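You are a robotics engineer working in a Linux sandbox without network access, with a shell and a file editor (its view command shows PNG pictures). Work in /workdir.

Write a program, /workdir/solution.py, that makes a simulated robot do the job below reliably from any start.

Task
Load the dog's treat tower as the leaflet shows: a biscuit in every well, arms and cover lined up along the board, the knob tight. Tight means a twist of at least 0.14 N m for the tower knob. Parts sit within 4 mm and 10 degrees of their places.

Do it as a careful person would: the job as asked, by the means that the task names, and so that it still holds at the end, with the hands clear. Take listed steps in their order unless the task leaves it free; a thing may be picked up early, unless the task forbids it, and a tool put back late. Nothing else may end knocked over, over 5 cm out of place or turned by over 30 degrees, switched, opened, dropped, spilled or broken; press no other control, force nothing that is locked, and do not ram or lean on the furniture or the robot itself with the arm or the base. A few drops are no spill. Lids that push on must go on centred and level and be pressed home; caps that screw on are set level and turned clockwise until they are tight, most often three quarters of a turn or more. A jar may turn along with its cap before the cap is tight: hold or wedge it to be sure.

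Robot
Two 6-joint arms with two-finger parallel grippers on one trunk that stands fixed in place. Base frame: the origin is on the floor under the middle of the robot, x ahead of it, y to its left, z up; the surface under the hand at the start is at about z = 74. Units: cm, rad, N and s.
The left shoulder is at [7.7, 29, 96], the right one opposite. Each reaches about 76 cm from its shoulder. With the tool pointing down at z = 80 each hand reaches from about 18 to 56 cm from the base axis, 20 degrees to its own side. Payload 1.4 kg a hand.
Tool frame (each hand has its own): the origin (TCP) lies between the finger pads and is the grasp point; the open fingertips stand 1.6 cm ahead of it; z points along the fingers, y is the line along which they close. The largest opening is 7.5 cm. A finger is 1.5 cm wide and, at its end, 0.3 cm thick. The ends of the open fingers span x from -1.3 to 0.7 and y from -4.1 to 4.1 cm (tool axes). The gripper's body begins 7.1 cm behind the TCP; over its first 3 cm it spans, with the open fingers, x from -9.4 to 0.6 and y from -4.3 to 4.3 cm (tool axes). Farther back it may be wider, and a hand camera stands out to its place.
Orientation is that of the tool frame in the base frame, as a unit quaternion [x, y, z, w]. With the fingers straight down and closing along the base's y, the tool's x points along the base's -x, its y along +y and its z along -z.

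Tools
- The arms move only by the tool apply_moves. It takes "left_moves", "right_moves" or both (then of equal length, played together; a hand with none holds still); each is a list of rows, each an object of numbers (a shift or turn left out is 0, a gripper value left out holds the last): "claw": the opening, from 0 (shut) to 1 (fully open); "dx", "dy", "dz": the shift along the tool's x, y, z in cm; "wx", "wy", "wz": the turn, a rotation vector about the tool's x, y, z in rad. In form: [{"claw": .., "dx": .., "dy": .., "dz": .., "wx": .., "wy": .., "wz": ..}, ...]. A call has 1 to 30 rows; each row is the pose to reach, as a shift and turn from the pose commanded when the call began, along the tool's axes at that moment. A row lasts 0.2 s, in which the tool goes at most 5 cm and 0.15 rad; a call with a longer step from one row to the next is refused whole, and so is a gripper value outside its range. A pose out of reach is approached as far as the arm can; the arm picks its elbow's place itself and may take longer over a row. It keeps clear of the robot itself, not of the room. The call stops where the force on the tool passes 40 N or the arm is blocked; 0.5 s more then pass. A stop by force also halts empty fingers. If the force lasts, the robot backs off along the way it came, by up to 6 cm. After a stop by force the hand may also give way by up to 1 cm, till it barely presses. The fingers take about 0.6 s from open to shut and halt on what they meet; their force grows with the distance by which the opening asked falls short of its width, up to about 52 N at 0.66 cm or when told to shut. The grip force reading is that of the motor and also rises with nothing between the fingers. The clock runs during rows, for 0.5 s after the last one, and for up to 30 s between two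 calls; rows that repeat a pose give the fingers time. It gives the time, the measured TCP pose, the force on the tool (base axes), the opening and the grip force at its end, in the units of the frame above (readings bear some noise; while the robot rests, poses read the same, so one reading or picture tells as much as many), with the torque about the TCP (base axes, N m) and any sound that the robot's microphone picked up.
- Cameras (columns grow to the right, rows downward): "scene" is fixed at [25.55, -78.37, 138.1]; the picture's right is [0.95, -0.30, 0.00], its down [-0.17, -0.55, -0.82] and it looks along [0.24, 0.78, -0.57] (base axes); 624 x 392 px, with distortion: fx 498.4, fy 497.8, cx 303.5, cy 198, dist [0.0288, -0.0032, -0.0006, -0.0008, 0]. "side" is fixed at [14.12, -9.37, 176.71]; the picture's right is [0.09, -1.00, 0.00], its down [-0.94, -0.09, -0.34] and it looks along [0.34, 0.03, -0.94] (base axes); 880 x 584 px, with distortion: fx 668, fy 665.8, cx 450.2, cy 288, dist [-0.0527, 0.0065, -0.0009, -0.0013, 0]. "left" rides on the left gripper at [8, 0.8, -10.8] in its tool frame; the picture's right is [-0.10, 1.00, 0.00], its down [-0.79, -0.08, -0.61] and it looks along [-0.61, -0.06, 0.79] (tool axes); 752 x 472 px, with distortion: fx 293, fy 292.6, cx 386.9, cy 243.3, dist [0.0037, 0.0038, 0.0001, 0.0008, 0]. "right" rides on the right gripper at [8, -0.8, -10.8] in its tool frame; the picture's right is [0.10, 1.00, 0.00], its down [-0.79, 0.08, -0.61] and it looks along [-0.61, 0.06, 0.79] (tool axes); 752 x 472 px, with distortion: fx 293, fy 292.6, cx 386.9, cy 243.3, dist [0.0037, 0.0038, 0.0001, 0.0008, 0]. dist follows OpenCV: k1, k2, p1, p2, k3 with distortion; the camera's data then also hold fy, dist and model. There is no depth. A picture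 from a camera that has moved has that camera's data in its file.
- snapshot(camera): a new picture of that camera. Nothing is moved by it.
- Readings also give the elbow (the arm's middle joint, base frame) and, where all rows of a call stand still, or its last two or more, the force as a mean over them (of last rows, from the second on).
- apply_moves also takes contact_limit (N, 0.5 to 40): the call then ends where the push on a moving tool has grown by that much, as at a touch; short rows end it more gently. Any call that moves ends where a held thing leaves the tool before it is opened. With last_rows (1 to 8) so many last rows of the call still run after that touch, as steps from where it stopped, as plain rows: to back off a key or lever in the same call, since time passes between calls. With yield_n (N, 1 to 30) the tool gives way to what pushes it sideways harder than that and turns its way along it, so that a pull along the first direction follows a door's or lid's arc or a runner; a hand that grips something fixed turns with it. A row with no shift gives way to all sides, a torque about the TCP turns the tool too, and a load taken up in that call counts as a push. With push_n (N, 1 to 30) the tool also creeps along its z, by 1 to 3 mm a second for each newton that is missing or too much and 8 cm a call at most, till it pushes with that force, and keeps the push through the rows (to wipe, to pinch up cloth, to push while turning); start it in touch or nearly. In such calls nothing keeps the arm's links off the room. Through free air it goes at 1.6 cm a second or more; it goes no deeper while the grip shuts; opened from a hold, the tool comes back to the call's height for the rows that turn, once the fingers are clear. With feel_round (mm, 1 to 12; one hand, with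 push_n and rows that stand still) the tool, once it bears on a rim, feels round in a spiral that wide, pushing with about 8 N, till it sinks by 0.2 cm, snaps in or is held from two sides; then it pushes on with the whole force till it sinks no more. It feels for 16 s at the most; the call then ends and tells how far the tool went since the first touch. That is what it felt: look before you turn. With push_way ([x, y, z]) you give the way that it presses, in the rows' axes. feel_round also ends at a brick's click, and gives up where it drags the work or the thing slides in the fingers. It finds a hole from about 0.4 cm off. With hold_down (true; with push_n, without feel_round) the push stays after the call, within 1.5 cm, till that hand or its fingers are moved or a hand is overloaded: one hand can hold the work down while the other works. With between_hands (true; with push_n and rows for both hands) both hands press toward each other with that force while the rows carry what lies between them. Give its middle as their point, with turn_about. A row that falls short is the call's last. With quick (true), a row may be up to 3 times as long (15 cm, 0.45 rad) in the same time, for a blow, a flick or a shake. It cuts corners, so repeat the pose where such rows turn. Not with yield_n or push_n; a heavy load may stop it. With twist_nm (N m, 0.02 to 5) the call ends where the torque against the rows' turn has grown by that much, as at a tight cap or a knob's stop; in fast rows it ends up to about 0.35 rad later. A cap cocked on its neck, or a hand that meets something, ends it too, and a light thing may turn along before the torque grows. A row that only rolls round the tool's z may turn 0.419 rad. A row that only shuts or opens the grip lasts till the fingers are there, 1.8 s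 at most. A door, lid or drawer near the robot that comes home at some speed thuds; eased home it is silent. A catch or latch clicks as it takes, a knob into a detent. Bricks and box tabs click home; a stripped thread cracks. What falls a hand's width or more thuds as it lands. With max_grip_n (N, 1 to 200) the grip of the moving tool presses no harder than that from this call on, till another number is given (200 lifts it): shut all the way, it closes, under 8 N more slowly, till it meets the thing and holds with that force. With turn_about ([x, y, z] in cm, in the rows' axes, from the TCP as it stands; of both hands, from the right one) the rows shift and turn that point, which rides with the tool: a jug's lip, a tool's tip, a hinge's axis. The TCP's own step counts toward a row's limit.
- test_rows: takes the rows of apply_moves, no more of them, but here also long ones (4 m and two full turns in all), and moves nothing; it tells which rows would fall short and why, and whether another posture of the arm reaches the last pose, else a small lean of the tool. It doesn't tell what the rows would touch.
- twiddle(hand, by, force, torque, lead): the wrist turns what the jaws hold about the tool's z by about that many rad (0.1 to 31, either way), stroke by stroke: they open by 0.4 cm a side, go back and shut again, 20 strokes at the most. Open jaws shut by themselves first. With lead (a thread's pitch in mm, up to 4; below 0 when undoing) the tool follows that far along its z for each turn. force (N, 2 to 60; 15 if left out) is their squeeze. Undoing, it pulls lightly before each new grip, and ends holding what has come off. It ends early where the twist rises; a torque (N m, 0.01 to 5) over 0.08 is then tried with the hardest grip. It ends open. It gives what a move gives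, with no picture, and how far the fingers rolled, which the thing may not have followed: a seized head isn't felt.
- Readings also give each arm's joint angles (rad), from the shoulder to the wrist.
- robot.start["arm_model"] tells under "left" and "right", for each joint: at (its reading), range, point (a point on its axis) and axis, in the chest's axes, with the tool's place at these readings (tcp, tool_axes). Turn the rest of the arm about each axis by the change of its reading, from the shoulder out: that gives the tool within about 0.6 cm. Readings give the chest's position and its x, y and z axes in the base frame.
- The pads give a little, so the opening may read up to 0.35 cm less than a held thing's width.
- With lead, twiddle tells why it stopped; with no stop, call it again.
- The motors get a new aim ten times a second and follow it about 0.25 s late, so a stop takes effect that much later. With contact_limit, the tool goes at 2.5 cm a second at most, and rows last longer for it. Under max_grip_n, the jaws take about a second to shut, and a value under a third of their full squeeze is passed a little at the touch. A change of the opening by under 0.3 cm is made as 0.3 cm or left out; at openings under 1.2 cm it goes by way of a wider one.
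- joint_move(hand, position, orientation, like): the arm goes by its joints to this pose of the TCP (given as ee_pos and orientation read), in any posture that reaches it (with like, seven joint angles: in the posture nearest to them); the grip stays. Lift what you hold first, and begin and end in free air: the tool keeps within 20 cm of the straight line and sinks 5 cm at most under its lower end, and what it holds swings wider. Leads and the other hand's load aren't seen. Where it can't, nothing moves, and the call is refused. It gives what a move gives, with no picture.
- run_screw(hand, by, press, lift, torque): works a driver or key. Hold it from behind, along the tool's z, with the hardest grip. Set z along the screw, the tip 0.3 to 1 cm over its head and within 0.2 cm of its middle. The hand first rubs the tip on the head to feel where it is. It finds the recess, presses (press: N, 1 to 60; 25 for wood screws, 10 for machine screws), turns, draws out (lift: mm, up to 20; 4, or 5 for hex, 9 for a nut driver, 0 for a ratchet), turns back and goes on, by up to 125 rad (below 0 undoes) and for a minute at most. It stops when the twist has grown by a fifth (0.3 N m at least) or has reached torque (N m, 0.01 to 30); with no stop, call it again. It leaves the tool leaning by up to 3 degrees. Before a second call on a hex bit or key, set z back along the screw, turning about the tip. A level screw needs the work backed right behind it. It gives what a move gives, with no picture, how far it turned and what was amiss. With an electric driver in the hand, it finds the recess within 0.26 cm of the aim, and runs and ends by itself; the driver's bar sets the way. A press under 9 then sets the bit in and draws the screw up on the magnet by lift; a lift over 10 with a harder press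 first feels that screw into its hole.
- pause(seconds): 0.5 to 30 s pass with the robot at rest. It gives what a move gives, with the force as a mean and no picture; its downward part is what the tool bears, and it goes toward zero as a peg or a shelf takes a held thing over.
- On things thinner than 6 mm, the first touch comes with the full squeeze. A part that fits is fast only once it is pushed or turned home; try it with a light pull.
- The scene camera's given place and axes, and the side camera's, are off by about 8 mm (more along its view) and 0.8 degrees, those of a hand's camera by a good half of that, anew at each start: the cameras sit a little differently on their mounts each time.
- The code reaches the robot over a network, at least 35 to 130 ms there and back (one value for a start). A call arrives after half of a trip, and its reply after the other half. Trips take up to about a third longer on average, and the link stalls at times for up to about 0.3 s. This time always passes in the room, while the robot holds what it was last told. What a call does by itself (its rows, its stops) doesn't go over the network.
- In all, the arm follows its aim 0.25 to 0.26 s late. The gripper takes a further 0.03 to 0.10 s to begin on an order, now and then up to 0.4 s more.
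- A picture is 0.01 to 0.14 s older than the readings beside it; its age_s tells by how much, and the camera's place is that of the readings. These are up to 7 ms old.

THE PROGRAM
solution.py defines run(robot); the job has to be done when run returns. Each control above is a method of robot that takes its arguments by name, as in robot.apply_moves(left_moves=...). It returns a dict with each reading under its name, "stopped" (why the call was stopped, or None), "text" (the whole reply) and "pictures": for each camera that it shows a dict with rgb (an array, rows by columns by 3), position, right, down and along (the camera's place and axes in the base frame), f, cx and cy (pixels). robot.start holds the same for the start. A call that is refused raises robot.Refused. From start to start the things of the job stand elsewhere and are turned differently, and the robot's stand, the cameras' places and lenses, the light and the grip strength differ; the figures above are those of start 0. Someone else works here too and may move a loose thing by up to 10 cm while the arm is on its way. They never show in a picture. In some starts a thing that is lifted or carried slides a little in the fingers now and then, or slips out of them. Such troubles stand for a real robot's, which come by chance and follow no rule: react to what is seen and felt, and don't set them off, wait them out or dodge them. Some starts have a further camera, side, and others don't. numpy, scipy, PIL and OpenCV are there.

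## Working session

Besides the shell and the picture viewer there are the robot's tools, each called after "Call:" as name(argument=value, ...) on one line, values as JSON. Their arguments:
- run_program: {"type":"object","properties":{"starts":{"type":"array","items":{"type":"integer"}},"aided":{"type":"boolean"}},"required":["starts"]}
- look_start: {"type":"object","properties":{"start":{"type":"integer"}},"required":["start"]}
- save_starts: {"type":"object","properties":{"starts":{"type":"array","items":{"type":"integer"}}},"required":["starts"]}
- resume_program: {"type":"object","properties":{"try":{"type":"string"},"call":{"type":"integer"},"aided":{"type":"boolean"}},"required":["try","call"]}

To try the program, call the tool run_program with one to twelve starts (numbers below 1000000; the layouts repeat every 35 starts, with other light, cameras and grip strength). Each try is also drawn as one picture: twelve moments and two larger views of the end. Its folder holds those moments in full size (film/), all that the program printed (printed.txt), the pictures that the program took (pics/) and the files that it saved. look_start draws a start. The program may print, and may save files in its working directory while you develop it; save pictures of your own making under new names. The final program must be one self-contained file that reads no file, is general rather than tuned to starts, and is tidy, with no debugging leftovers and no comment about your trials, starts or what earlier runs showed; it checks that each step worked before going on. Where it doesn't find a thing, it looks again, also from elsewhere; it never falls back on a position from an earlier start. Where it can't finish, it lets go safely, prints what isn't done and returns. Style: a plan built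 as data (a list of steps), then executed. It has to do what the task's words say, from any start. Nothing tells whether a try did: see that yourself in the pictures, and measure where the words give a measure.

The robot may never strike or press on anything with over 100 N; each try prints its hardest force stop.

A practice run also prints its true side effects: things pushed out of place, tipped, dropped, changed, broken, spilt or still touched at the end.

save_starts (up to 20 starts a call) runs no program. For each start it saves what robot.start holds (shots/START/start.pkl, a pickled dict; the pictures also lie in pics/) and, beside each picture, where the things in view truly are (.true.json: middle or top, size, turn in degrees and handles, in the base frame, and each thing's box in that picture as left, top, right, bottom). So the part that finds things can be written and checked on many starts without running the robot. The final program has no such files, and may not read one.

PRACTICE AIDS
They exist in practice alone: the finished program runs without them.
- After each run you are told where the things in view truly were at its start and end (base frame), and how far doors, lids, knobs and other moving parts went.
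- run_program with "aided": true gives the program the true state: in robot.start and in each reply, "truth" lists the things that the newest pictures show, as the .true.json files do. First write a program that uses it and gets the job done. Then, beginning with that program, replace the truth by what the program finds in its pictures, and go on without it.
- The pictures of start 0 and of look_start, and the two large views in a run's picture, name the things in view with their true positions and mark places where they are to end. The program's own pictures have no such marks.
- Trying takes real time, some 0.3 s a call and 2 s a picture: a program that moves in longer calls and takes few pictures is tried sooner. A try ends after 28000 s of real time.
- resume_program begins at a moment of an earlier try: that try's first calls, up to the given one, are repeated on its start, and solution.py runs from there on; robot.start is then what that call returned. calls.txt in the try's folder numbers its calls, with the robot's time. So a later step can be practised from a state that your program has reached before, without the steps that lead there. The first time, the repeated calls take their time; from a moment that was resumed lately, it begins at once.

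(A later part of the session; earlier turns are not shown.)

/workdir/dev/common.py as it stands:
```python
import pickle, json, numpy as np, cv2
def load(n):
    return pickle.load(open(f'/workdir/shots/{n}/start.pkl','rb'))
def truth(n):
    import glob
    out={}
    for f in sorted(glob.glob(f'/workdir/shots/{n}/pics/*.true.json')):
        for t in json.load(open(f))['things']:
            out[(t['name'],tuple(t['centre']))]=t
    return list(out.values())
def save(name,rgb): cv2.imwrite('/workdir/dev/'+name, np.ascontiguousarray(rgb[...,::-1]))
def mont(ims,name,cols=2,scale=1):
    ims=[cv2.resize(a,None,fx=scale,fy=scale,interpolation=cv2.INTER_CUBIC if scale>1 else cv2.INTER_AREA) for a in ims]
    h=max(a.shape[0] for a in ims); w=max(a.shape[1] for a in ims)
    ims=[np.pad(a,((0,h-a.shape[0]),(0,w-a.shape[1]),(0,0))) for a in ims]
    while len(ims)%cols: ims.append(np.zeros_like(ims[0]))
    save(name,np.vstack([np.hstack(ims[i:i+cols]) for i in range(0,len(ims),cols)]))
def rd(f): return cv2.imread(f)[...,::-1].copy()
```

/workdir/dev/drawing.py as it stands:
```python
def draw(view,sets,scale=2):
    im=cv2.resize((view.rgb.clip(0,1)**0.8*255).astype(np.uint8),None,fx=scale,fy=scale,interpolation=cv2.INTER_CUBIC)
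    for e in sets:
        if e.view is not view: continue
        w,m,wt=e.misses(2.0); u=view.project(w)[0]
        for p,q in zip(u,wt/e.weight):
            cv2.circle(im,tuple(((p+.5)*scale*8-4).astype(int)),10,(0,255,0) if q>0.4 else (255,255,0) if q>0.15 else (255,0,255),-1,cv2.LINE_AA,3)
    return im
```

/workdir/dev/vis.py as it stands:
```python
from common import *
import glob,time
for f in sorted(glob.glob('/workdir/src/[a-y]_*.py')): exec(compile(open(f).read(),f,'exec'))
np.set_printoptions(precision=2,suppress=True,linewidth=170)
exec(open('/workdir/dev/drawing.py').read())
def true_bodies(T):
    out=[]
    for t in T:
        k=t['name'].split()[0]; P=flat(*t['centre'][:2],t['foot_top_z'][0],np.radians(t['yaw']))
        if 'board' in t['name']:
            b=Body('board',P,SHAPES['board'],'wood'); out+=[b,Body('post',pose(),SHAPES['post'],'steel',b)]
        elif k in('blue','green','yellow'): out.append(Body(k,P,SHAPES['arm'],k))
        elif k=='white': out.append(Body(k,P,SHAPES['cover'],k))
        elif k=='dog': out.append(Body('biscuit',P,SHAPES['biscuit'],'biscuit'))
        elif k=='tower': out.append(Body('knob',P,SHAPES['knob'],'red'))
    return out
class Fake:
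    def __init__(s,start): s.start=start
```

```bash
cd /workdir && cat src/h_skills.py
```

```text
# ---------------------------------------------------------------- getting about
UNDER_PALM = 8.3
MOST_TURNS = 10
TIGHT = 0.5  # N m as read, well above what the joints' friction adds to the reading
SWEEPS = [(-0.15, 0.15), (0.15, 0.45), (0.1, -0.2), (-0.2, -0.5), (-0.45, 0.0), (0.0, 0.45)]


def within_reach(hand, T):
    """The pose, moved toward the shoulder or away from it as far as the arm needs."""
    inward = -heading(hand.outward(T[:3, 3]))
    nearby = (shifted(T, inward * d) for d in sorted(np.arange(-8, 9, 0.5), key=abs))
    return next((near for near in nearby if hand.room(near) > 0.02), T)


def above(hand, T, height):
    return within_reach(hand, shifted(T, UP * max(0.0, height)))


def rise(hand, height):
    hand.move(above(hand, hand.tool.pose, height), free=False)


def fly(hand, target, gap=None):
    """Up to the height for carrying, across, and down to a pose."""
    hand.forget()
    if hand.adrift:
        rise(hand, HIGH - hand.tool.place[2])
        hand.synchronise()
    start = hand.tool.pose
    corners = [start, above(hand, start, HIGH - start[2, 3]), above(hand, target, HIGH - target[2, 3]), target]
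    legs = [eased(a, b) for a, b in zip(corners, corners[1:]) if length(twist(a, b)) > 0.05]
    hand.follow([T for leg in legs for T in leg] or [target], gap)


def park(hand):
    if length(hand.tool.place - station(hand, PARK)[:3, 3]) > 3:
        fly(hand, station(hand, PARK))


def travel(scene, hand, target, gap=None):
    """Flies a hand to a pose, once the other has made room."""
    for other in scene.hands:
        if other is not hand:
            park(other)
    fly(hand, target, gap)


def check(scene, hand, fixed, *others):
    """Looks with a hand, and makes sure that a thing still is where the plan took it to be."""
    was = fixed.pose
    scene.look(hand, fixed, *others)
    if length(twist(fixed.pose, was) * (1, 1, 1, 0, 0, 10 * fixed.shape.long)) > 1.3:
        raise Trouble(f"the {fixed.name} has been moved")


def confirm(scene, hand, *things):
    """Makes sure that things are on the tower, by a look from where the hand is or else from other places."""
    for place in LOOKOUTS[1:3]:
        try:
            return scene.look(hand, scene.board, *things)
        except Trouble:
            travel(scene, hand, station(hand, place), place[5])
    scene.look(hand, scene.board, *things)


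def tour(scene, hand):
    for place in LOOKOUTS:
        travel(scene, hand, station(hand, place), None if hand.held else place[5])
        yield Shot(hand, hand.picture())


def survey(scene):
    """Looks the table over with both hands."""
    if not scene.calibrate([shot for hand in scene.hands for shot in tour(scene, hand)]):
        raise Trouble("the pictures of the board don't agree")


def find_missing(scene):
    """Looks from place after place till all things are found."""
    for hand in scene.hands:
        shots = tour(scene, hand)
        while missing := [thing for thing in scene.things if not thing.known]:
            shot = next(shots, None)
            if shot is None:
                break
            scene.refine([shot])
            scene.locate(missing, [shot])


# ---------------------------------------------------------------- handling
def take(scene, thing, hand, grip, yaw, gap):
    """Picks a thing up from where it lies."""
    yaw += yaw_of(thing.pose)
    thing.face(yaw)
    travel(scene, hand, above(hand, thing.pose @ grip, 6.0), gap)
    check(scene, hand, thing)
    hand.move(shifted(thing.pose @ grip, 0.2 * UP), free=False, pace=2.0)
    check(scene, hand, thing)
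    hand.settle(thing.pose @ grip, across=0.15, height=0.15)
    if length(twist(hand.tool.pose, thing.pose @ grip)[:3]) > 0.5:
        raise Trouble(f"the fingers don't get around the {thing.name}")
    if thing.kind == "biscuit":
        hand.grip_lightly(WIDTHS[thing.kind])
    else:
        hand.grip(WIDTHS[thing.kind] - 1.0)
    if not (-0.22 < hand.gap - WIDTHS[thing.kind] < 0.3 and hand.squeeze > 0.6):
        hand.grip(gap)
        raise Trouble(f"the fingers missed the {thing.name}")
    centre = carry(inverse(hand.tool.pose), thing.place) * (1, 0, 1)
    thing.lay(flat(*carry(hand.tool.pose, centre), yaw_of(hand.tool.pose) + np.pi), hand.tool)
    hand.held = thing
    rise(hand, 4.0)


def drag(scene, part):
    """Draws a part nearer, with shut fingertips on one of its ends."""
    _, way = best_drag(scene, part)
    if way is None:
        raise Trouble(f"no hand reaches the {part.name}")
    hand, first, T, toward, distance = way
    local = inverse(part.pose) @ first
    travel(scene, hand, above(hand, first, 6.0), 0.0)
    check(scene, hand, part)
    first = part.pose @ local
    hand.move(shifted(first, 1.4 * UP), pace=2.0)
    hand.settle(shifted(first, 1.4 * UP), across=0.4, angle=0.04)
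    hand.move(first, free=False)
    hand.move(shifted(first, heading(toward) * distance), free=False, pace=1.5)
    part.lay(trailed(T, toward, distance))
    rise(hand, 8.0)
    scene.look(hand, part)


def fetch(scene, thing, goal):
    """Gets a thing into a hand that can bring it to a goal, if need be by way of another place on the table."""
    for _ in range(6):
        if not thing.known:
            raise Trouble(f"the {thing.name} is nowhere to be seen")
        hand = next((hand for hand in scene.hands if hand.held is thing), None)
        if hand and goal.best(scene, hand, thing, inverse(thing.local))[0] < np.inf:
            return hand
        if hand:
            set_down(scene, hand, free_spots(scene, thing, goal))
        elif thing.shape.long and best_carry(scene, thing, None)[1] is None:
            drag(scene, thing)
        elif way := best_carry(scene, thing, goal)[1] or best_carry(scene, thing, free_spots(scene, thing, goal))[1]:
            take(scene, thing, *way)
        else:
            break
    raise Trouble(f"no hand can bring the {thing.name} to its place")


def hand_for(hand, T):
    """The tool's pose that puts the held thing at a pose."""
    return T @ inverse(hand.held.local)


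def hover(scene, hand, goal):
    """Carries the held thing to above a goal; returns the pose that it is to have there, in the goal's frame."""
    _, local = goal.best(scene, hand, hand.held, inverse(hand.held.local))
    if local is None:
        raise Trouble(f"the {hand.side} hand doesn't reach a place for the {hand.held.name}")
    travel(scene, hand, above(hand, hand_for(hand, goal.pose(local)), goal.lift + 2.5))
    return local


def steer(scene, hand, target, across=0.12):
    """Corrects and looks in turn, till the held thing is seen at the pose that target() gives."""
    angle = 0.012 if hand.held.shape.long else 0.025
    for _ in range(5):
        if length(twist(hand.held.pose, target())[:3]) > 0.6:
            hand.move(hand_for(hand, target()), pace=2.0)
        hand.settle(target(), across=0.8 * across, angle=angle, body=hand.held)
        check(scene, hand, scene.board, hand.held)
        miss = twist(hand.held.pose, target())
        if length(miss[:2]) < 1.5 * across and length(miss[3:5]) < 1.7 * angle and abs(miss[2]) < 0.35:
            return
    if length(miss[:2]) > 0.35:
        raise Trouble(f"the {hand.held.name} doesn't come to rest over its place")


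def bring(scene, hand, goal, across=0.12):
    """Brings the held thing exactly above its goal; returns the pose that it is to have there."""
    local = hover(scene, hand, goal)
    check(scene, hand, scene.board, hand.held)
    steer(scene, hand, lambda: shifted(goal.pose(local), UP * goal.lift), across)
    return local


def let_go(hand, T, parent):
    thing, hand.held = hand.held, None
    thing.lay(T, parent)
    hand.grip(openings(thing)[1])


def set_down(scene, hand, spots):
    """Lays the held thing on the table."""
    T = hover(scene, hand, spots)
    scene.look(hand)
    hand.move(hand_for(hand, shifted(T, 0.3 * UP)), free=False, pace=2.0)
    hand.settle(T, across=0.5, height=0.15, angle=0.04, body=hand.held)
    let_go(hand, flat(*hand.held.place[:2], TABLE, yaw_of(hand.held.pose)), None)
    rise(hand, 4.0)


def free_hands(scene, keep=True):
    """Opens fingers that are shut on the tower, and lays down what a hand holds, unless it is seen and to be kept."""
    for hand in scene.hands:
        thing = hand.held
        if thing is None:
            if hand.squeeze > 0.6 and hand.gap > 1:
                hand.grip(min(hand.gap + 2, FULL_GAP))
        elif not thing.known and hand.squeeze < 0.4:
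            hand.lose()
        elif not (thing.known and keep):
            set_down(scene, hand, free_spots(scene, thing))
            thing.known = False


# ---------------------------------------------------------------- the steps
def slide_down(hand, T):
    """Lowers the held part along the post to a pose; where it catches, it is swept to and fro till it goes on."""
    part, sweeps, centre = hand.held, list(SWEEPS), T

    def at(z, ahead=0.0, aside=0.0):
        return hand_for(hand, centre @ pose((ahead, aside, z - T[2, 3])))

    shoulder = TABLE + POST_H
    while (z := part.place[2]) > T[2, 3] + 0.4:
        aim = max(T[2, 3] - 0.5, min(z, shoulder) - (1.0 if z > shoulder - 1.2 else 3.0))
        hand.move(at(aim), free=False, pace=1.2)
        if shoulder - 3.0 < part.place[2] < shoulder - 0.5:
            centre = shifted(centre, (part.place - centre[:3, 3]) * (0.6, 0.6, 0))
        if part.place[2] > min(z, shoulder) - 0.3 and part.place[2] > T[2, 3] + 0.4:
            if not sweeps:
                raise Trouble(f"the {part.name} sticks on the post")
            drift = np.linspace(*sweeps.pop(0), 17)
            hand.follow([at(aim, x, y) for x, y in zip(drift, 0.6 * np.sin(np.arange(17) * np.pi / 4))], free=False)


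def thread(scene, name):
    """Slides an arm or the cover down the post."""
    part = scene.parts[name]
    seat = scene.top()
    release = max(seat, STUD_TOP - UNDER_PALM)
    goal = Goal(scene.board, STUD_TOP + 1.0 - release,
                [(0.5 * abs(wrap(yaw, np.pi)), flat(0, 0, release, yaw)) for yaw in TURNS])
    hand = scene.hands[0]
    if part.parent is not scene.board:
        hand = fetch(scene, part, goal)
        T = goal.pose(bring(scene, hand, goal))
        slide_down(hand, T)
        let_go(hand, shifted(T, UP * (seat - release)), scene.board)
        rise(hand, goal.lift)
    confirm(scene, hand, part)


def come_down(scene, sweep, layers):
    """Brings the fingers down beside the parts on the post, after a look at them from above."""
    if sweep is None:
        raise Trouble("no hand can swivel the parts on the post")
    hand, turns = sweep.hand, [askew(part) for part in layers]
    over = above(hand, sweep.entry(), scene.top() + 3.0 - sweep.height)
    if length(twist(hand.tool.pose, over)) > 1.5:
        travel(scene, hand, over, sweep.gap)
        check(scene, hand, scene.board, *layers)
        if max(abs(wrap(askew(part) - was, np.pi)) for part, was in zip(layers, turns)) > 0.12:
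            raise Trouble("the parts on the post have turned")
    hand.move(sweep.entry(), sweep.gap, pace=2.0)
    hand.settle(sweep.entry(), across=0.4, height=0.3, angle=0.04)
    return hand


def push_round(scene, part):
    """Swivels a part on the post with shut fingers till it is roughly in line."""
    z = part.local[2, 3]
    _, sweep = best_sweep(scene, max(z, BOARD_H + 0.9), askew(part), part)
    hand = come_down(scene, sweep, [part])
    hand.follow(sweep.path(), free=False)
    part.local = part.local @ flat(0, 0, 0, sweep.end - sweep.start)
    for below in scene.stack()[:scene.stack().index(part)][-1:]:
        below.local = below.local @ flat(0, 0, 0, np.clip(0.25 * (sweep.end - sweep.start), -0.16, 0.16))
    hand.move(shifted(sweep.pose(sweep.end - 0.15 * sweep.way), 5.0 * UP), free=False)
    confirm(scene, hand, *scene.stack())


def gather(scene, layers):
    """Shuts the fingers around the ends of several parts at once, and brings them in line."""
    turns = [askew(part) for part in layers]
    height = layers[0].local[2, 3] + layers[0].shape.height / 2
    _, sweep = best_sweep(scene, height, (min(turns) + max(turns)) / 2)
    hand = come_down(scene, sweep, layers)
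    hand.move(sweep.pose(sweep.start), free=False, pace=1.5)
    hand.grip(CAGE)
    hand.follow(sweep.path(), free=False)
    for part in layers:
        part.local = part.local @ flat(0, 0, 0, -askew(part))
    scene.look(hand, scene.board)
    hand.settle(sweep.pose(sweep.end), across=0.08, height=0.3, angle=0.04)
    hand.grip(2 * END_R - 0.15)
    hand.grip(FULL_GAP)
    hand.move(above(hand, sweep.pose(sweep.end, END_R), sum(part.shape.height for part in layers) + 1.8), free=False)
    confirm(scene, hand, *scene.stack())


def line_up(scene, within):
    """Swivels the parts on the post till they all lie along the board, within so many degrees."""
    stack = scene.stack()
    for allowed in np.radians(within + np.array([0, 0, 0, 0, 0.5, 1, 1.5, 2])):
        turns = np.array([askew(part) for part in stack])
        if np.abs(turns).max() < allowed:
            return
        lowest = int(np.argmax(np.abs(turns) >= allowed))
        if np.ptp(turns[lowest:]) > 0.35 or np.abs(turns).max() > 0.45:
            push_round(scene, stack[np.abs(turns).argmax()])
        else:
            gather(scene, stack[max(0, lowest - (abs(turns[lowest]) > 0.09)):])
    raise Trouble("the parts on the post don't stay in line")


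def well(arm, end):
    return Goal(arm, 1.5, [(0.0, flat(end * WELL_AT, 0, ARM_H, yaw)) for yaw in TURNS])


def next_biscuit(scene, goal, other):
    """The biscuit in the hand, or else the one that suits a well best as against the other well."""
    loose = [b for b in scene.biscuits if b.held] or [b for b in scene.biscuits if b.known and b.parent is None]
    if not loose:
        raise Trouble("no biscuit is to be seen")
    return min(loose, key=lambda b: min(best_carry(scene, b, goal)[0], 50) - min(best_carry(scene, b, other)[0], 12))


def fill(scene, name, end):
    """Lays a biscuit into the middle of one of an arm's wells."""
    arm, hand = scene.parts[name], scene.hands[0]
    biscuit = next((b for b in scene.biscuits if b.parent is arm and b.local[0, 3] * end > 0), None)
    if biscuit is None:
        goal = well(arm, end)
        biscuit = next_biscuit(scene, goal, well(arm, -end))
        hand = fetch(scene, biscuit, goal)
        local = bring(scene, hand, goal, 0.25)
        steer(scene, hand, lambda: goal.pose(local), 0.1)
        let_go(hand, shifted(goal.pose(local), -UP * WELL_DEPTH), arm)
        rise(hand, 5.0)
    try:
        confirm(scene, hand, biscuit)
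    except Trouble:
        if scene.board.known:
            biscuit.lose()
        raise


def set_knob(scene):
    """Sets the knob level on the stud, where it sinks in by some millimetres."""
    knob = scene.parts["knob"]
    if knob.parent is scene.board:
        return
    goal = Goal(scene.board, 0.4, [(0.0, flat(0, 0, STUD_TOP, yaw)) for yaw in TURNS])
    hand = fetch(scene, knob, goal)
    local = bring(scene, hand, goal, 0.07)
    for _ in range(6):
        hand.dip(knob.place[2] - goal.pose(local)[2, 3] + 0.7)
        check(scene, hand, scene.board, knob)
        miss = twist(goal.pose(local), knob.pose)
        if length(miss[:2]) < 0.2 and miss[2] < -0.05:
            let_go(hand, shifted(goal.pose(local), UP * miss[2]), scene.board)
            rise(hand, 4.0)
            return
        hand.dip(-1.0)
        steer(scene, hand, lambda: shifted(goal.pose(local), UP * goal.lift), 0.07)
    raise Trouble("the knob doesn't sink onto the stud")


def turn_knob(scene, stroke):
    """Grips the knob and makes one stroke, in small steps if it is near the cover; says whether it is tight."""
    hand, knob = stroke.hand, stroke.knob
    check(scene, hand, scene.board, knob)
    hand.settle(stroke.pose(0), across=0.15, height=0.2)
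    hand.grip(WIDTHS["knob"] - 1.0)
    if abs(hand.gap - WIDTHS["knob"]) > 0.3:
        raise Trouble("the fingers missed the knob")
    left = knob.local[2, 3] - scene.top()
    ends = np.linspace(0, stroke.arc, int(stroke.arc / (0.055 if left < 0.3 else 0.3)) + 2)
    for start, end in zip(ends, ends[1:]):
        hand.follow(stroke.path(start, end), free=False)
        if tight := hand.torque[2] > TIGHT:
            break
    hand.grip(openings(knob)[0])
    if tight and left > 0.45:
        raise Trouble("the knob jams above the cover")
    return tight


def tighten(scene):
    """Screws the knob down stroke by stroke, and makes sure that the parts haven't turned along."""
    _, stroke = best_stroke(scene)
    if stroke is None:
        raise Trouble("no hand can turn the knob")
    hand = stroke.hand
    travel(scene, hand, above(hand, stroke.pose(0), 4.0), openings(stroke.knob)[0])
    check(scene, hand, scene.board, stroke.knob)
    hand.move(stroke.pose(0), pace=2.0)
    for _ in range(int(MOST_TURNS * 2 * np.pi / stroke.arc)):
        if turn_knob(scene, stroke):
            break
        hand.follow(stroke.path(stroke.arc, 0))
    else:
        raise Trouble("the knob doesn't get tight")
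    rise(hand, 4.0)
    confirm(scene, hand, *scene.parts.values())
    if max(abs(askew(part)) for part in scene.stack()) > np.radians(2.5):
        line_up(scene, 1.5)
        raise Trouble("the parts had turned with the knob")


def withdraw(scene):
    """Lets go safely, and takes both hands clear."""
    free_hands(scene, keep=False)
    for hand in scene.hands:
        park(hand)
```

```bash
cd /workdir && cat dev/wrap.py dev/replay.py dev/ed.py dev/mkres.py; ls dev; ls runs | tail -30
```

```text
# ================= development logging
import pickle as _pk, time as _tm, os as _os
np.set_printoptions(precision=2, suppress=True, linewidth=170)
_F = open('log.txt', 'w'); _ST = dict(n=0, calls=0, t=0, truth=None, pic=None); _os.makedirs('looks', exist_ok=True)
def say(*a): print('%4d %5.0f' % (_ST['calls'], _ST['t']), *a, file=_F, flush=True)
class _Robot:
    def __init__(s, r): s.r, s.start, s.Refused = r, r.start, r.Refused
    def __getattr__(s, name):
        def call(**k):
            _ST['calls'] += 1
            o = getattr(s.r, name)(**k); _ST['t'] = o.get('time', _ST['t']); _ST['last'] = o
            if name == 'snapshot': _ST['truth'] = o.get('truth'); _ST['pic'] = o['pictures'][k['camera']]
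            if _ST.get('verbose') and name != 'snapshot':
                h = 'left' if 'left_moves' in k else 'right'; say('   ', name[:5], len(k.get(h + '_moves', [])), 'gap', o[h + '_finger_gap'], 'grip', o[h + '_grip_force'], 'z', o[h + '_ee_pos'][2], 'F', o[h + '_wrist_force'])
            if o.get('stopped'): say('STOP', o['stopped'])
            for key in o:
                if 'sound' in key or 'heard' in key: say('SOUND', key, o[key])
            return o
        return call
_KEY = {'board': 'treat', 'blue arm': 'blue', 'yellow arm': 'yellow', 'green arm': 'green', 'cover': 'white', 'knob': 'tower', 'biscuit': 'dog'}
def _true(t):
    c = [x for x in _ST['truth'] or [] if x['name'].startswith(_KEY[t.name])]
    return min(c, key=lambda x: length(np.array(x['centre']) - carry(t.pose, (0, 0, t.shape.height / 2)))) if c else None
def _tp(x): return flat(*x['centre'][:2], x['foot_top_z'][0], np.radians(x['yaw']))
def _state(S):
    return dict(things=[(t.known, t.local, None if t.parent is None else S.things.index(t.parent) if t.parent in S.things else [h.tool for h in S.hands].index(t.parent) - 2) for t in S.things],
                hands=[{k: getattr(h, k) for k in ('offset', 'shift', 'fix', 'links', 'motors', 'gap', 'home', 'aim', 'lead', 'adrift')} | dict(mount=h.camera.local) for h in S.hands])
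_look = Scene.look
def look(S, hand, *wanted):
    st = _state(S); before = hand.tool.pose; t0 = _tm.process_time(); held = hand.held; was = held and held.local
    try: _look(S, hand, *wanted)
    finally:
        _ST['n'] += 1; p = dict(_ST['pic']); p['rgb'] = cv2.imencode('.jpg', p['rgb'], [1, 97])[1]
        _pk.dump((st, hand.side, [S.things.index(w) for w in wanted], p, _ST['truth']), open('looks/%03d.pkl' % _ST['n'], 'wb'))
        out = []; b = _true(S.board)
        for w in wanted:
            x = _true(w); s = '%s %.2f/%d' % (w.name[:5], w.support, w.seen)
            if x and b and w.parent is not None:
                B = _tp(b); B = B @ flat(0, 0, 0, np.pi * (abs(wrap(yaw_of(B) - yaw_of(S.board.pose))) > 1.5))
                e = inverse(S.board.pose) @ w.pose; c = carry(inverse(B), x['centre']); ec = carry(e, (0, 0, w.shape.height / 2))
                if w.shape.long and not w.held: s += ' yaw %.1f/%.0f' % (np.degrees(wrap(yaw_of(e), np.pi)), np.degrees(wrap(np.radians(x['yaw']) - yaw_of(B), np.pi)))
                else: s += ' est%s true%s yaw %.1f/%.0f tilt %.1f/%s' % (ec, c, np.degrees(wrap(yaw_of(e), np.pi)), np.degrees(wrap(np.radians(x['yaw']) - yaw_of(B), np.pi)), np.degrees(np.arccos(min(1, e[2, 2]))), x['tilt'])
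            out.append(s)
        if held and held.held and length(twist(was, held.local) * [1, 1, 1, 5, 5, 5]) > 0.4: out.append('SLID %s' % ((inverse(was) @ held.local)[:3, 3].round(2),) + ' %.1f' % np.degrees(length(twist(was, held.local)[3:])))
        say(' look', _ST['n'], hand.side[0], 'd%s' % (twist(before, hand.tool.pose) * [1, 1, 1, 57, 57, 57]).round(1), *out, '%.1fs' % (_tm.process_time() - t0))
Scene.look = look
_calibrate = Scene.calibrate
def calibrate(S, shots):
    _pk.dump([(s.hand.side, s.links, s.gap, dict(s.picture, rgb=cv2.imencode('.jpg', s.picture['rgb'], [1, 97])[1])) for s in shots], open('survey_%04d.pkl' % _ST['calls'], 'wb'))
    return _calibrate(S, shots)
Scene.calibrate = calibrate
def _restore(S, st):
    for h, d in zip(S.hands, st['hands']):
        for k, v in d.items(): setattr(h, k, v)
        h.camera.local = d['mount']; h.tool.local = twisted(h.modelled(), h.fix); h.held = None
    for t, (known, local, parent) in zip(S.things, st['things']):
        t.known, t.local = known, local
        t.parent = None if parent is None else S.things[parent] if parent >= 0 else S.hands[parent + 2].tool
        if parent is not None and parent < 0: S.hands[parent + 2].held = t
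_attempt = attempt
def attempt(scene, title, step, *d):
    say('STEP', step.__name__, *d); _ST['S'] = scene
    r = _attempt(scene, title, step, *d)
    if step is survey: say(' offsets', *[np.degrees(h.offset).round(1) for h in scene.hands], 'known', sum(t.known for t in scene.things))
    _pk.dump((_state(scene), _ST['calls']), open('state_%04d.pkl' % _ST['calls'], 'wb'))
    return r
_take = take
def take(scene, thing, hand, grip, *a):
    say(' take', thing.name, hand.side, 'tilt %.0f' % np.degrees(np.arccos(-grip[2, 2])), thing.place)
    try: _take(scene, thing, hand, grip, *a)
    finally: say('  gap', hand.gap, _ST['last'].get(hand.side + '_grip_force'))
_slide = slide_down
def slide_down(hand, T):
    c = _ST['calls']; _slide(hand, T); say(' slid in', _ST['calls'] - c, 'calls', twist(hand.held.pose, T) * [1, 1, 1, 57, 57, 57], _ST['last'][hand.side + '_wrist_force'])
_come = come_down
def come_down(scene, w, layers):
    if w: say(' sweep', 'push' if w.way else 'gather %d' % len(layers), w.hand.side, np.degrees([w.start, w.end, w.tilt]).round())
    return _come(scene, w, layers)
_drag = drag
def drag(scene, part): say(' drag', part.name); _drag(scene, part)
_setd = set_down
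def set_down(*a): say(' set_down'); _setd(*a)
_turn = turn_knob
def turn_knob(scene, stroke):
    M = []; h = stroke.hand
    def follow(*a, **k): Hand.follow(h, *a, **k); M.append(h.torque[2])
    h.follow = follow
    try: return _turn(scene, stroke)
    finally:
        del h.follow
        if M: say(' stroke', h.side[0], np.degrees([stroke.tilt, stroke.arc]).round(), 'left %.2f' % (stroke.knob.local[2, 3] - scene.top()), 'M %.2f %.2f' % (min(M), np.median(M)), M[-10:] if max(M) > 0.2 else max(M))
_init = Trouble.__init__
def _tinit(s, *a): say('TROUBLE', *a); _init(s, *a)
Trouble.__init__ = _tinit
_run = run
def run(robot):
    _ST['quiet'] = 1
    _pk.dump({k: v if k != 'pictures' else {c: dict(p, rgb=None) for c, p in v.items()} for k, v in robot.start.items() if k not in ('truth', 'text')}, open('start.pkl', 'wb'))
    _run(_Robot(robot)); say('END cpu %.0f' % _tm.process_time())
from vis import *
import sys,vis
def restore(run,n):
    d='/workdir/runs/'+run
    st,side,wanted,p,tr=pickle.load(open(f'{d}/looks/{n:03d}.pkl','rb'))
    if os.path.exists(d+'/start.pkl'): start=pickle.load(open(d+'/start.pkl','rb'))
    else: start=load(int(run.split('start')[1]))
    S=Scene(Fake(start))
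    for h,dd in zip(S.hands,st['hands']):
        for k,v in dd.items(): setattr(h,k,v)
        h.camera.local=dd['mount']; h.tool.local=twisted(h.modelled(),h.fix)
    for t,(known,local,parent) in zip(S.things,st['things']):
        t.known,t.local=known,local
        t.parent=None if parent is None else S.things[parent] if parent>=0 else S.hands[parent+2].tool
        if parent is not None and parent<0: S.hands[parent+2].held=t
    p=dict(p,rgb=cv2.imdecode(p['rgb'],1)); hand=S.hands[side=='right']; hand.picture=lambda:p
    return S,hand,[S.things[i] for i in wanted],tr
import os
def relook(run,n):
    S,hand,wanted,tr=restore(run,n)
    try: S.look(hand,*wanted)
    except Trouble as e: print(n,e)
    return S,hand,wanted,tr
if __name__=='__main__':
    ims=[]
    for a in sys.argv[2:]:
        run,n=a.split(':') if ':' in a else (sys.argv[1],a)
        S,hand,wanted,tr=relook(run,int(n)); print(n,*['%s %.2f/%d'%(w.name,w.support,w.seen) for w in wanted])
        ims.append(draw(View(hand.picture(),hand.camera),[],1)[::-1,::-1] if not S.edges else draw(S.edges[0].view,S.edges,1)[::-1,::-1])
    mont(ims,'a.png',2,1)
def sub(p,old,new):
    p='/workdir/'+p; s=open(p).read(); assert s.count(old)==1,(p,old,s.count(old)); open(p,'w').write(s.replace(old,new))
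def cut(p,a,b,new):
    p='/workdir/'+p; s=open(p).read(); i=s.index(a); j=s.index(b,i) if b else len(s); open(p,'w').write(s[:i]+new+s[j:])
# mkres.py RUN CALL body.py : dev/r.py resumes with the scene as it was; body defines go(scene, robot)
import sys,pickle,base64,zlib,os,re
run,call,body=sys.argv[1:4]; d='/workdir/runs/'+run
st,calls=pickle.load(open(f'{d}/state_{int(call):04d}.pkl','rb'))
if os.path.exists(d+'/start.pkl'): start=pickle.load(open(d+'/start.pkl','rb'))
else:
    s=pickle.load(open('/workdir/shots/%s/start.pkl'%re.search(r'start(\d+)',run)[1],'rb'))
    start={k:v if k!='pictures' else {c:dict(p,rgb=None) for c,p in v.items()} for k,v in s.items() if k not in('truth','text')}
blob=base64.b64encode(zlib.compress(pickle.dumps((st,calls,start)))).decode()
open('/workdir/dev/r.py','w').write(open(body).read()+f'''
def run(robot):
    import base64, zlib
    st, _ST['calls'], start = _pk.loads(zlib.decompress(base64.b64decode("{blob}")))
    _pk.dump(start, open('start.pkl', 'wb'))
    R = _Robot(robot); R.start = start
    S = _ST['S'] = Scene(R); _restore(S, st)
    go(S, R)
''')
a.png
b.png
b1.py
b2.py
b3.py
b4.py
b5.py
b6.py
b7.py
b8.py
cal.pkl
colstat.py
common.py
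drawing.py
e1.py
e2.py
e3.py
e4.py
e5.py
ed.py
explib.py
g1.py
g2.py
g3.py
hy.pkl
k1.py
k1.txt
k2.py
k2.txt
k3.py
k4.py
k5.py
k6.py
kin.py
kinsim.py
m_scene0.png
m_scene1.png
m_side0.png
m_side1.png
mkres.py
o1.txt
o2.txt
p1.pkl
p2.pkl
plot.py
r.py
replay.py
shapefit.py
show1.py
t1.py
t10.py
t11.py
t12.py
t13.py
t14.py
t15.py
t16.py
t17.py
t18.py
t19.py
t2.py
t20.py
t21.py
t22.py
t23.py
t24.py
t3.py
t30.py
t31.py
t32.py
t33.py
t34.py
t35.py
t36.py
t4.py
t5.py
t6.py
t7.py
t8.py
t9.py
tri.py
vis.py
wrap.py
x.py
yaws.py
022_start4
023_start4
024_start4
025_start4
026_start1
026_start19
026_start4
026_start8
027_start4
028_start4
029_start4
030_start4
031_start4
032_start4
033_start4
034_start4
035_start4
036_start4
037_start0
037_start12
037_start15
037_start2
037_start27
037_start4
037_start6
037_start8
038_start12
039_start12
040_start12
041_start12
```

```bash
cd /workdir/runs && for s in 8 15; do echo == $s; cut -c1-200 037_start$s/log.txt | grep -n -m1 -B14 -A14 TROUBLE; done; cat ../dev/vis.py | head -60
```

```text
== 8
1-   0     0 STEP survey
2-  25    36  offsets [-0.2  0.1  0.2 -1.5  0.4 -1.1] [-0.6 -0.   0.1  1.3  1.5 -4.8] known 12
3-  25    36 STEP thread blue arm
4-  25    36  take blue arm right tilt 45 [ 65.48 -22.49  74.  ]
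5-  27    72  look 1 r d[ 0.1  0.  -0.1 -0.  -0.2  0. ] blue  0.62/117 0.9s
6:  27    72 TROUBLE the blue arm has been moved
7-  27    72   gap 5.98 None
8-  27    72  take blue arm right tilt 48 [ 72.48 -23.85  74.  ]
9-  29    78  look 2 r d[-0.   0.1 -0.2 -0.  -0.1  0. ] blue  0.64/111 0.2s
10-  31    80  look 3 r d[-0.1 -0.1  0.   0.2  0.2  0.1] blue  0.44/125 0.9s
11-  40    94   gap 3.96 52.8
12-  42    99  look 4 r d[-0.1 -0.  -0.5 -0.   0.2  0.3] board 0.92/55 blue  0.65/67 est[ 0.44 -0.46 16.9 ] true[ 0.54 -0.56 17.  ] yaw -50.2/-50 tilt 0.9/1 0.2s
13-  50   110  look 5 r d[ 0.1 -0.1 -0.1 -0.1  0.1 -0.1] board 0.86/57 blue  0.69/68 est[-0.14 -0.17 14.36] true[-0.09 -0.21 14.5 ] yaw -50.2/-50 tilt 0.9/1 0.2s
14-  53   113  look 6 r d[-0. -0. -0.  0. -0.  0.] board 0.83/57 blue  0.70/68 est[ 0.09  0.   14.94] true[ 0.2   0.01 15.1 ] yaw -50.1/-50 tilt 0.2/1 0.2s
15-  60   127  slid in 7 calls [-0.04 -0.02 -0.1   0.02 -0.2   0.06] [-0.3, -0.5, -1.1]
16-  63   130  look 7 r d[ 0.1  0.1  0.  -0.2  0.3 -0. ] board 0.88/132 blue  0.69/65 yaw -49.4/-50 0.2s
17-  63   130 STEP line_up 3.0
18-  63   130  sweep push right [-49.   0.  40.]
19-  65   135  look 8 r d[-0.1 -0.1 -0.2 -0.5  0.2  0.2] board 0.80/229 blue  0.71/109 yaw -50.1/-50 0.2s
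20-  69   142  look 9 r d[ 0.1 -0.   0.1  0.1  0.5 -0. ] board 0.84/226 blue  0.75/127 yaw -3.8/-4 0.2s
== 15
73- 243   426  look 46 l d[-0.1 -0.   0.1  0.1  0.2 -0. ] biscu 0.72/26 0.1s
74- 254   440   gap 2.94 2.3
75- 257   449  look 47 l d[ 0.2  0.  -0.1  0.2  1.  -0.2] board 0.84/266 biscu 0.77/19 est[ 7.03 -0.46 13.22] true[ 7.04 -0.53 13.2 ] yaw 43.1/32 tilt 0.9/0 0.2s
76- 260   453  look 48 l d[0.1 0.1 0.  0.1 0.2 0. ] board 0.83/244 biscu 0.83/20 est[ 7.18 -0.06 10.47] true[ 7.   -0.23 10.4 ] yaw 40.3/30 tilt 0.3/1 0.3s
77- 262   455  look 49 l d[ 0.   0.  -0.   0.2 -0.1 -0. ] board 0.85/245 biscu 0.83/20 est[ 6.83 -0.03 10.4 ] true[ 6.69 -0.17 10.3 ] yaw 40.1/30 tilt 0.8/1 0.2s
78- 264   457  look 50 l d[-0.1 -0.1  0.  -0.   0.1 -0. ] board 0.79/231 biscu 0.68/19 est[ 6.49 -0.    8.74] true[ 6.46 -0.    8.7 ] yaw 39.5/29 tilt 0.4/0 0.2s
79- 266   458  look 51 l d[ 0.   0.1  0.  -0.  -0.1  0. ] board 0.77/229 biscu 0.69/19 est[ 6.95 -0.08  8.75] true[ 6.89 -0.14  8.7 ] yaw 39.9/29 tilt 0.7/0 0.2s
80- 268   460  look 52 l d[-0.  -0.  -0.  -0.2  0.1 -0. ] board 0.79/227 biscu 0.69/19 est[ 6.74 -0.03  8.82] true[ 6.67 -0.07  8.7 ] yaw 39.1/29 tilt 0.3/1 0.2s
81- 271   463  look 53 l d[ 0.  -0.1 -0.   0.   0.1  0. ] board 0.90/254 biscu 0.77/15 est[ 6.64 -0.06  6.99] true[ 6.67 -0.07  7.  ] yaw 39.6/29 tilt 0.0/0 0.2s
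82- 271   463 STEP thread green arm
83- 271   463  take green arm right tilt 40 [ 54.97 -31.96  74.  ]
84- 274   473  look 54 r d[-0.1 -0.   0.   0.7 -0.1  0.2] green 0.62/116 0.2s
85- 276   476  look 55 r d[ 0.   0.   0.1 -0.3  0.2 -0. ] green 0.43/143 0.7s
86- 281   483   gap 3.97 56.6
87: 283   489 TROUBLE the board isn't where it was
88- 283   489  look 56 r d[-0.2 -0.  -0.5 -0.6  0.2  0.1] board 0.11/92 green 0.49/130 est[-0.18  0.05 17.2 ] true[-0.18  1.29 17.  ] yaw -40.6/-40 tilt 0.5/1 0.7s
89- 306   534 TROUBLE the board isn't where it was
90- 306   534  look 57 r d[-0.2 -0.  -0.4 -0.5  0.3  0.2] board 0.75/78 green 0.53/131 est[-0.02  0.06 17.13] true[ 0.17 -1.19 16.9 ] yaw -39.6/-40 tilt 1.5/2 SLID [ 0.05 -0.   -0.54] 1.4 0.6s
91- 329   579 TROUBLE the board isn't where it was
92- 329   579  look 58 r d[-0.2 -0.1 -0.3 -0.4  0.2  0.2] board 0.74/71 green 0.50/131 est[-0.2   0.18 17.57] true[-0.37  1.16 17.4 ] yaw -30.1/-30 tilt 0.9/1 0.5s
93- 352   624 TROUBLE the board isn't where it was
94- 352   624  look 59 r d[ 0.   0.1 -0.  -0.2  0.1 -0. ] board 0.76/74 green 0.50/131 est[-0.07 -0.06 17.08] true[ 0.29 -1.37 16.5 ] yaw -30.4/-30 tilt 0.4/1 1.3s
95- 375   670 TROUBLE the board isn't where it was
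96- 375   670  look 60 r d[-0.2 -0.  -0.3 -0.5  0.3  0.2] board 0.75/70 green 0.51/131 est[-0.16 -0.12 17.7 ] true[-0.05  1.1  17.4 ] yaw -30.0/-30 tilt 0.6/0 0.7s
97- 398   716 TROUBLE the board isn't where it was
98- 398   716  look 61 r d[-0.2 -0.1 -0.4 -0.6  0.2  0.2] board 0.77/75 green 0.51/131 est[ 0.07 -0.17 17.31] true[ 0.1 -1.4 17.1] yaw -29.9/-30 tilt 0.9/1 0.7s
99- 398   716 STEP withdraw
100- 398   716  set_down
101- 400   723  look 62 r d[ 0.  -0.   0.1  0.3  0.2 -0. ] 0.2s
from common import *
import glob,time
for f in sorted(glob.glob('/workdir/src/[a-y]_*.py')): exec(compile(open(f).read(),f,'exec'))
np.set_printoptions(precision=2,suppress=True,linewidth=170)
exec(open('/workdir/dev/drawing.py').read())
def true_bodies(T):
    out=[]
    for t in T:
        k=t['name'].split()[0]; P=flat(*t['centre'][:2],t['foot_top_z'][0],np.radians(t['yaw']))
        if 'board' in t['name']:
            b=Body('board',P,SHAPES['board'],'wood'); out+=[b,Body('post',pose(),SHAPES['post'],'steel',b)]
        elif k in('blue','green','yellow'): out.append(Body(k,P,SHAPES['arm'],k))
        elif k=='white': out.append(Body(k,P,SHAPES['cover'],k))
        elif k=='dog': out.append(Body('biscuit',P,SHAPES['biscuit'],'biscuit'))
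        elif k=='tower': out.append(Body('knob',P,SHAPES['knob'],'red'))
    return out
class Fake:
    def __init__(s,start): s.start=start
```

```bash
cd /workdir/runs && for s in 0 4 8 15; do echo == $s; grep -n "TROUBLE\|STEP\|STOP\|SOUND" 037_start$s/log.txt | cut -c1-160 | head -40; done; cat ../dev/t34.py ../dev/t36.py
```

```text
== 0
1:   0     0 STEP survey
2:  25    36 TROUBLE the pictures of the board don't agree
3:  46    81 TROUBLE the pictures of the board don't agree
4:  66   115 TROUBLE the pictures of the board don't agree
5:  86   150 TROUBLE the pictures of the board don't agree
6: 106   184 TROUBLE the pictures of the board don't agree
7: 126   217 TROUBLE the pictures of the board don't agree
9: 126   217 STEP withdraw
== 4
1:   0     0 STEP survey
3:  25    34 STEP thread blue arm
12:  61   135 STEP line_up 3.0
17:  78   166 STEP fill blue arm 1
26: 105   212 STEP fill blue arm -1
35: 134   260 STEP thread yellow arm
45: 160   304 STEP line_up 3.0
53: 185   343 STEP fill yellow arm 1
63: 211   384 STEP fill yellow arm -1
74: 239   429 STEP thread green arm
79: 252   455 STOP stopped in row 7 (right hand): the held thing left the tool; the commanded pose is now the measured one
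80: 252   455 SOUND heard thud
81: 252   455 TROUBLE stopped in row 7 (right hand): the held thing left the tool; the commanded pose is now the measured one
86: 265   481 STOP stopped in row 7 (right hand): the held thing left the tool; the commanded pose is now the measured one
87: 265   481 SOUND heard thud
88: 265   481 TROUBLE stopped in row 7 (right hand): the held thing left the tool; the commanded pose is now the measured one
97: 296   536 STEP line_up 3.0
105: 314   569 STEP fill green arm 1
111: 330   599 STOP stopped in row 6 (left hand): the held thing left the tool; the commanded pose is now the measured one
112: 330   599 TROUBLE stopped in row 6 (left hand): the held thing left the tool; the commanded pose is now the measured one
114: 335   612 TROUBLE the biscuit isn't where it was
118: 339   626 TROUBLE the biscuit isn't where it was
122: 343   639 TROUBLE the biscuit isn't where it was
126: 347   653 TROUBLE the biscuit isn't where it was
130: 351   666 TROUBLE the biscuit isn't where it was
133: 351   666 STEP withdraw
== 8
1:   0     0 STEP survey
3:  25    36 STEP thread blue arm
6:  27    72 TROUBLE the blue arm has been moved
17:  63   130 STEP line_up 3.0
25:  81   159 STEP fill blue arm 1
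36: 124   228 TROUBLE the biscuit doesn't come to rest over its place
42: 143   255 TROUBLE the biscuit isn't where it was
45: 143   255 TROUBLE the left hand doesn't reach a place for the biscuit
47: 143   255 TROUBLE the left hand doesn't reach a place for the biscuit
49: 143   255 TROUBLE the left hand doesn't reach a place for the biscuit
51: 143   255 TROUBLE the left hand doesn't reach a place for the biscuit
52: 143   255 STEP withdraw
54: 143   255 TROUBLE the left hand doesn't reach a place for the biscuit
56: 143   255 TROUBLE the left hand doesn't reach a place for the biscuit
58: 143   255 TROUBLE the left hand doesn't reach a place for the biscuit
60: 143   255 TROUBLE the left hand doesn't reach a place for the biscuit
62: 143   255 TROUBLE the left hand doesn't reach a place for the biscuit
64: 143   255 TROUBLE the left hand doesn't reach a place for the biscuit
== 15
1:   0     0 STEP survey
3:  25    35 STEP thread blue arm
15:  76   141 STEP line_up 3.0
23:  99   177 STEP fill blue arm 1
32: 122   222 STEP fill blue arm -1
41: 151   269 STEP thread yellow arm
52: 192   334 STEP line_up 3.0
60: 211   371 STEP fill yellow arm 1
70: 238   411 STEP fill yellow arm -1
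82: 271   463 STEP thread green arm
87: 283   489 TROUBLE the board isn't where it was
89: 306   534 TROUBLE the board isn't where it was
91: 329   579 TROUBLE the board isn't where it was
93: 352   624 TROUBLE the board isn't where it was
95: 375   670 TROUBLE the board isn't where it was
97: 398   716 TROUBLE the board isn't where it was
99: 398   716 STEP withdraw
from replay import *
import glob,vis
# error of the held biscuit along the line of sight, for several model sizes
runs=sys.argv[1:]
cases=[]
for run in runs:
    seq=[]
    for f in sorted(glob.glob(f'/workdir/runs/{run}/looks/*.pkl')):
        n=int(f[-7:-4]); st,side,wanted,p,tr=pickle.load(open(f,'rb'))
        if wanted and wanted[-1]>=6 and st['things'][wanted[-1]][2] is not None and st['things'][wanted[-1]][2]<0: cases.append((run,n))
cases=cases[::2]; print(len(cases))
for R,H,bev in [(1.5,1.47,0.1),(1.48,1.47,0.1),(1.5,1.43,0.1),(1.48,1.43,0.1),(1.47,1.42,0.1)]:
    vis.SHAPES['biscuit']=Shape([prism(lambda i: circle(R - i, 24), 0, H, bev)], H); out={}
    for run,n in cases:
        S,hand,wanted,tr=restore(run,n); k=wanted[-1]
        try: S.look(hand,*wanted); S.look(hand,*wanted)
        except Trouble: continue
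        b=[x for x in tr if 'board' in x['name']][0]; est=carry(k.pose,(0,0,H/2))-S.board.place
        t=min((np.array(x['centre'])-(*b['centre'][:2],74) for x in tr if x['name'].startswith('dog')),key=lambda t:length(t-est))
        if length(t-est)>1: continue
        a=heading(yaw_of(hand.tool.pose)+np.pi); e=est-t
        out.setdefault((run[-2:],hand.side[0]),[]).append((e@a,e@np.cross(UP,a),e[2]))
    al=np.vstack(list(out.values())); print(R,H,'mean',al.mean(0),'sd',al.std(0),' '.join('%s%s %.2f'%(*k,np.mean(v,0)[0]) for k,v in out.items()))
from replay import *
run=sys.argv[1]
for n in map(int,sys.argv[2:]):
    S,hand,wanted,tr=restore(run,n); w=wanted[-1]
    x=[x for x in tr if x['name'].startswith(w.name[:4])][0]; b=[x for x in tr if 'board' in x['name']]
    print(n,'held err',carry(w.pose,(0,0,w.shape.height/2))-x['centre'],'board err',b and S.board.place[:2]-b[0]['centre'][:2],b and np.degrees(yaw_of(S.board.pose))-b[0]['yaw'])
```

```bash
cd /workdir/runs && sed -n 25,44p 037_start8/log.txt | cut -c1-220; grep -h SLID 0[23]*/log.txt | cut -c1-230 | grep -v "^$" | awk '{$1="";$2="";print}' | sed 's/d\[[^]]*\]//' | head -70
```

```text
  81   159 STEP fill blue arm 1
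  81   159  take biscuit left tilt 45 [52.24 39.87 74.  ]
  84   172  look 13 l d[ 0.1  0.  -0.  -1.  -0.5 -0.2] biscu 0.91/29 0.2s
  86   175  look 14 l d[-0.   0.1  0.1  0.4 -0.   0. ] biscu 0.82/26 0.2s
  94   185   gap 2.93 1.5
  97   193  look 15 l d[ 0.1  0.1 -0.3  0.4  0.4 -0. ] board 0.75/255 biscu 0.84/18 est[ 6.57 -0.05 10.23] true[ 6.6   0.16 10.2 ] yaw 63.8/30 tilt 0.4/0 0.2s
 101   198  look 16 l d[-0.   0.   0.  -0.  -0.1 -0. ] board 0.66/242 biscu 0.43/24 est[7.11 0.76 8.01] true[6.9  0.28 8.1 ] yaw 59.7/26 tilt 0.1/1 SLID [-0.71 -0.06 -0.08] 0.2 0.2s
 103   200  look 17 l d[-0.1 -0.   0.  -0.1  0.1 -0.1] board 0.66/247 biscu 0.50/26 est[7.   0.37 8.16] true[ 6.45 -0.45  8.1 ] yaw 58.6/25 tilt 9.2/1 SLID [-0.42  0.08  0.13] 9.1 0.9s
 110   210  look 18 l d[ 0.1  0.  -0.   0.2 -0.2  0. ] board 0.77/253 biscu 0.45/25 est[ 6.72 -0.4   8.06] true[ 6.39 -1.06  8.  ] yaw 59.8/26 tilt 3.1/6 0.2s
 117   219  look 19 l d[ 0.  -0.1  0.  -0.1  0.1  0. ] board 0.77/266 biscu 0.61/18 est[ 6.16 -0.89  8.69] true[ 6.28 -0.86  8.7 ] yaw 60.2/27 tilt 6.6/6 SLID [ 0.69 -0.06 -0.1 ] 8.9 0.7s
 124   228  look 20 l d[-0.   0.   0.   0.   0.3 -0.1] board 0.55/245 biscu 0.48/26 est[7.3  0.79 7.99] true[ 6.92 -0.02  7.9 ] yaw 59.3/26 tilt 8.0/2 SLID [-0.98 -0.04  0.05] 7.5 0.9s
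 124   228 TROUBLE the biscuit doesn't come to rest over its place
 126   234  look 21 l d[ 0.2  0.  -0.2  0.8  0.9  0.1] board 0.70/268 biscu 0.51/20 est[ 6.51 -0.45 10.78] true[ 6.55 -0.44 10.7 ] yaw 67.6/34 tilt 9.9/10 SLID [ 0.69  0.06 -0.07] 9.5 0.5s
 129   238  look 22 l d[-0.2  0.  -0.1 -0.2 -0.6 -0.1] board 0.74/235 biscu 0.52/24 est[7.1  2.09 7.78] true[6.84 1.08 7.7 ] yaw 67.3/34 tilt 1.5/0 SLID [-0.81 -0.07  0.07] 1.1 0.1s
 131   240  look 23 l d[ 0.  -0.  -0.   0.1  0.2 -0. ] board 0.59/244 biscu 0.43/28 est[7.26 2.68 8.3 ] true[ 6.42 -0.05  7.9 ] yaw 67.4/35 tilt 1.0/1 SLID [-1.99 -0.14  0.28] 1.0 0.5s
 133   242  look 24 l d[ 0.   0.  -0.  -0.2 -0.1  0. ] board 0.66/225 biscu 0.37/29 est[6.99 1.58 8.05] true[ 5.85 -2.    7.5 ] yaw 67.7/34 tilt 0.4/2 SLID [-0.78 -0.05  0.11] 0.6 0.5s
 135   244  look 25 l d[-0.  -0.   0.  -0.1  0.  -0. ] board 0.62/229 biscu 0.38/29 est[6.74 1.05 7.86] true[ 5.6  -2.62  7.3 ] yaw 67.5/34 tilt 0.9/3 0.6s
 143   255 TROUBLE the biscuit isn't where it was
 143   255  look 26 l d[-0.   0.1 -0.   0.  -0.  -0.1] board 0.77/193 biscu 0.30/19 est[ 6.34 -0.37  6.38] true[ 5.51 -2.82  6.  ] yaw 67.2/31 tilt 16.7/19 SLID [ 0.95  0.1  -0.03] 17.3 0.6s
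 143   255  set_down
  look 28 l  board 0.90/54 yello 0.61/123 est[ 0.21 -0.31 16.86] true[ 0.15 -0.38 17.1 ] yaw 58.9/59 tilt 0.5/1 SLID [-0.06 -0.02 -0.61] 0.5 0.1s
  look 57 r  board 0.75/78 green 0.53/131 est[-0.02 0.06 17.13] true[ 0.17 -1.19 16.9 ] yaw -39.6/-40 tilt 1.5/2 SLID [ 0.05 -0. -0.54] 1.4 0.6s
  look 29 l  board 0.69/156 yello 0.68/55 est[ 0.32 -0.02 14.33] true[ 0.4 0.21 14.4 ] yaw 51.1/50 tilt 2.7/2 SLID [-0.07 -0.02 -0.56] 1.9 0.1s
  look 23 l  board 0.74/31 yello 0.49/124 est[-0.02 0.32 17.09] true[ 1.11 0.28 17.2 ] yaw 25.8/26 tilt 0.8/0 SLID [-0.02 -0.07 -0.42] 1.1 0.1s
  look 16 l  board 0.66/242 biscu 0.43/24 est[7.11 0.76 8.01] true[6.9 0.28 8.1 ] yaw 59.7/26 tilt 0.1/1 SLID [-0.71 -0.06 -0.08] 0.2 0.2s
  look 17 l  board 0.66/247 biscu 0.50/26 est[7. 0.37 8.16] true[ 6.45 -0.45 8.1 ] yaw 58.6/25 tilt 9.2/1 SLID [-0.42 0.08 0.13] 9.1 0.9s
  look 19 l  board 0.77/266 biscu 0.61/18 est[ 6.16 -0.89 8.69] true[ 6.28 -0.86 8.7 ] yaw 60.2/27 tilt 6.6/6 SLID [ 0.69 -0.06 -0.1 ] 8.9 0.7s
  look 20 l  board 0.55/245 biscu 0.48/26 est[7.3 0.79 7.99] true[ 6.92 -0.02 7.9 ] yaw 59.3/26 tilt 8.0/2 SLID [-0.98 -0.04 0.05] 7.5 0.9s
  look 21 l  board 0.70/268 biscu 0.51/20 est[ 6.51 -0.45 10.78] true[ 6.55 -0.44 10.7 ] yaw 67.6/34 tilt 9.9/10 SLID [ 0.69 0.06 -0.07] 9.5 0.5s
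  look 22 l  board 0.74/235 biscu 0.52/24 est[7.1 2.09 7.78] true[6.84 1.08 7.7 ] yaw 67.3/34 tilt 1.5/0 SLID [-0.81 -0.07 0.07] 1.1 0.1s
  look 23 l  board 0.59/244 biscu 0.43/28 est[7.26 2.68 8.3 ] true[ 6.42 -0.05 7.9 ] yaw 67.4/35 tilt 1.0/1 SLID [-1.99 -0.14 0.28] 1.0 0.5s
  look 24 l  board 0.66/225 biscu 0.37/29 est[6.99 1.58 8.05] true[ 5.85 -2. 7.5 ] yaw 67.7/34 tilt 0.4/2 SLID [-0.78 -0.05 0.11] 0.6 0.5s
  look 26 l  board 0.77/193 biscu 0.30/19 est[ 6.34 -0.37 6.38] true[ 5.51 -2.82 6. ] yaw 67.2/31 tilt 16.7/19 SLID [ 0.95 0.1 -0.03] 17.3 0.6s
```

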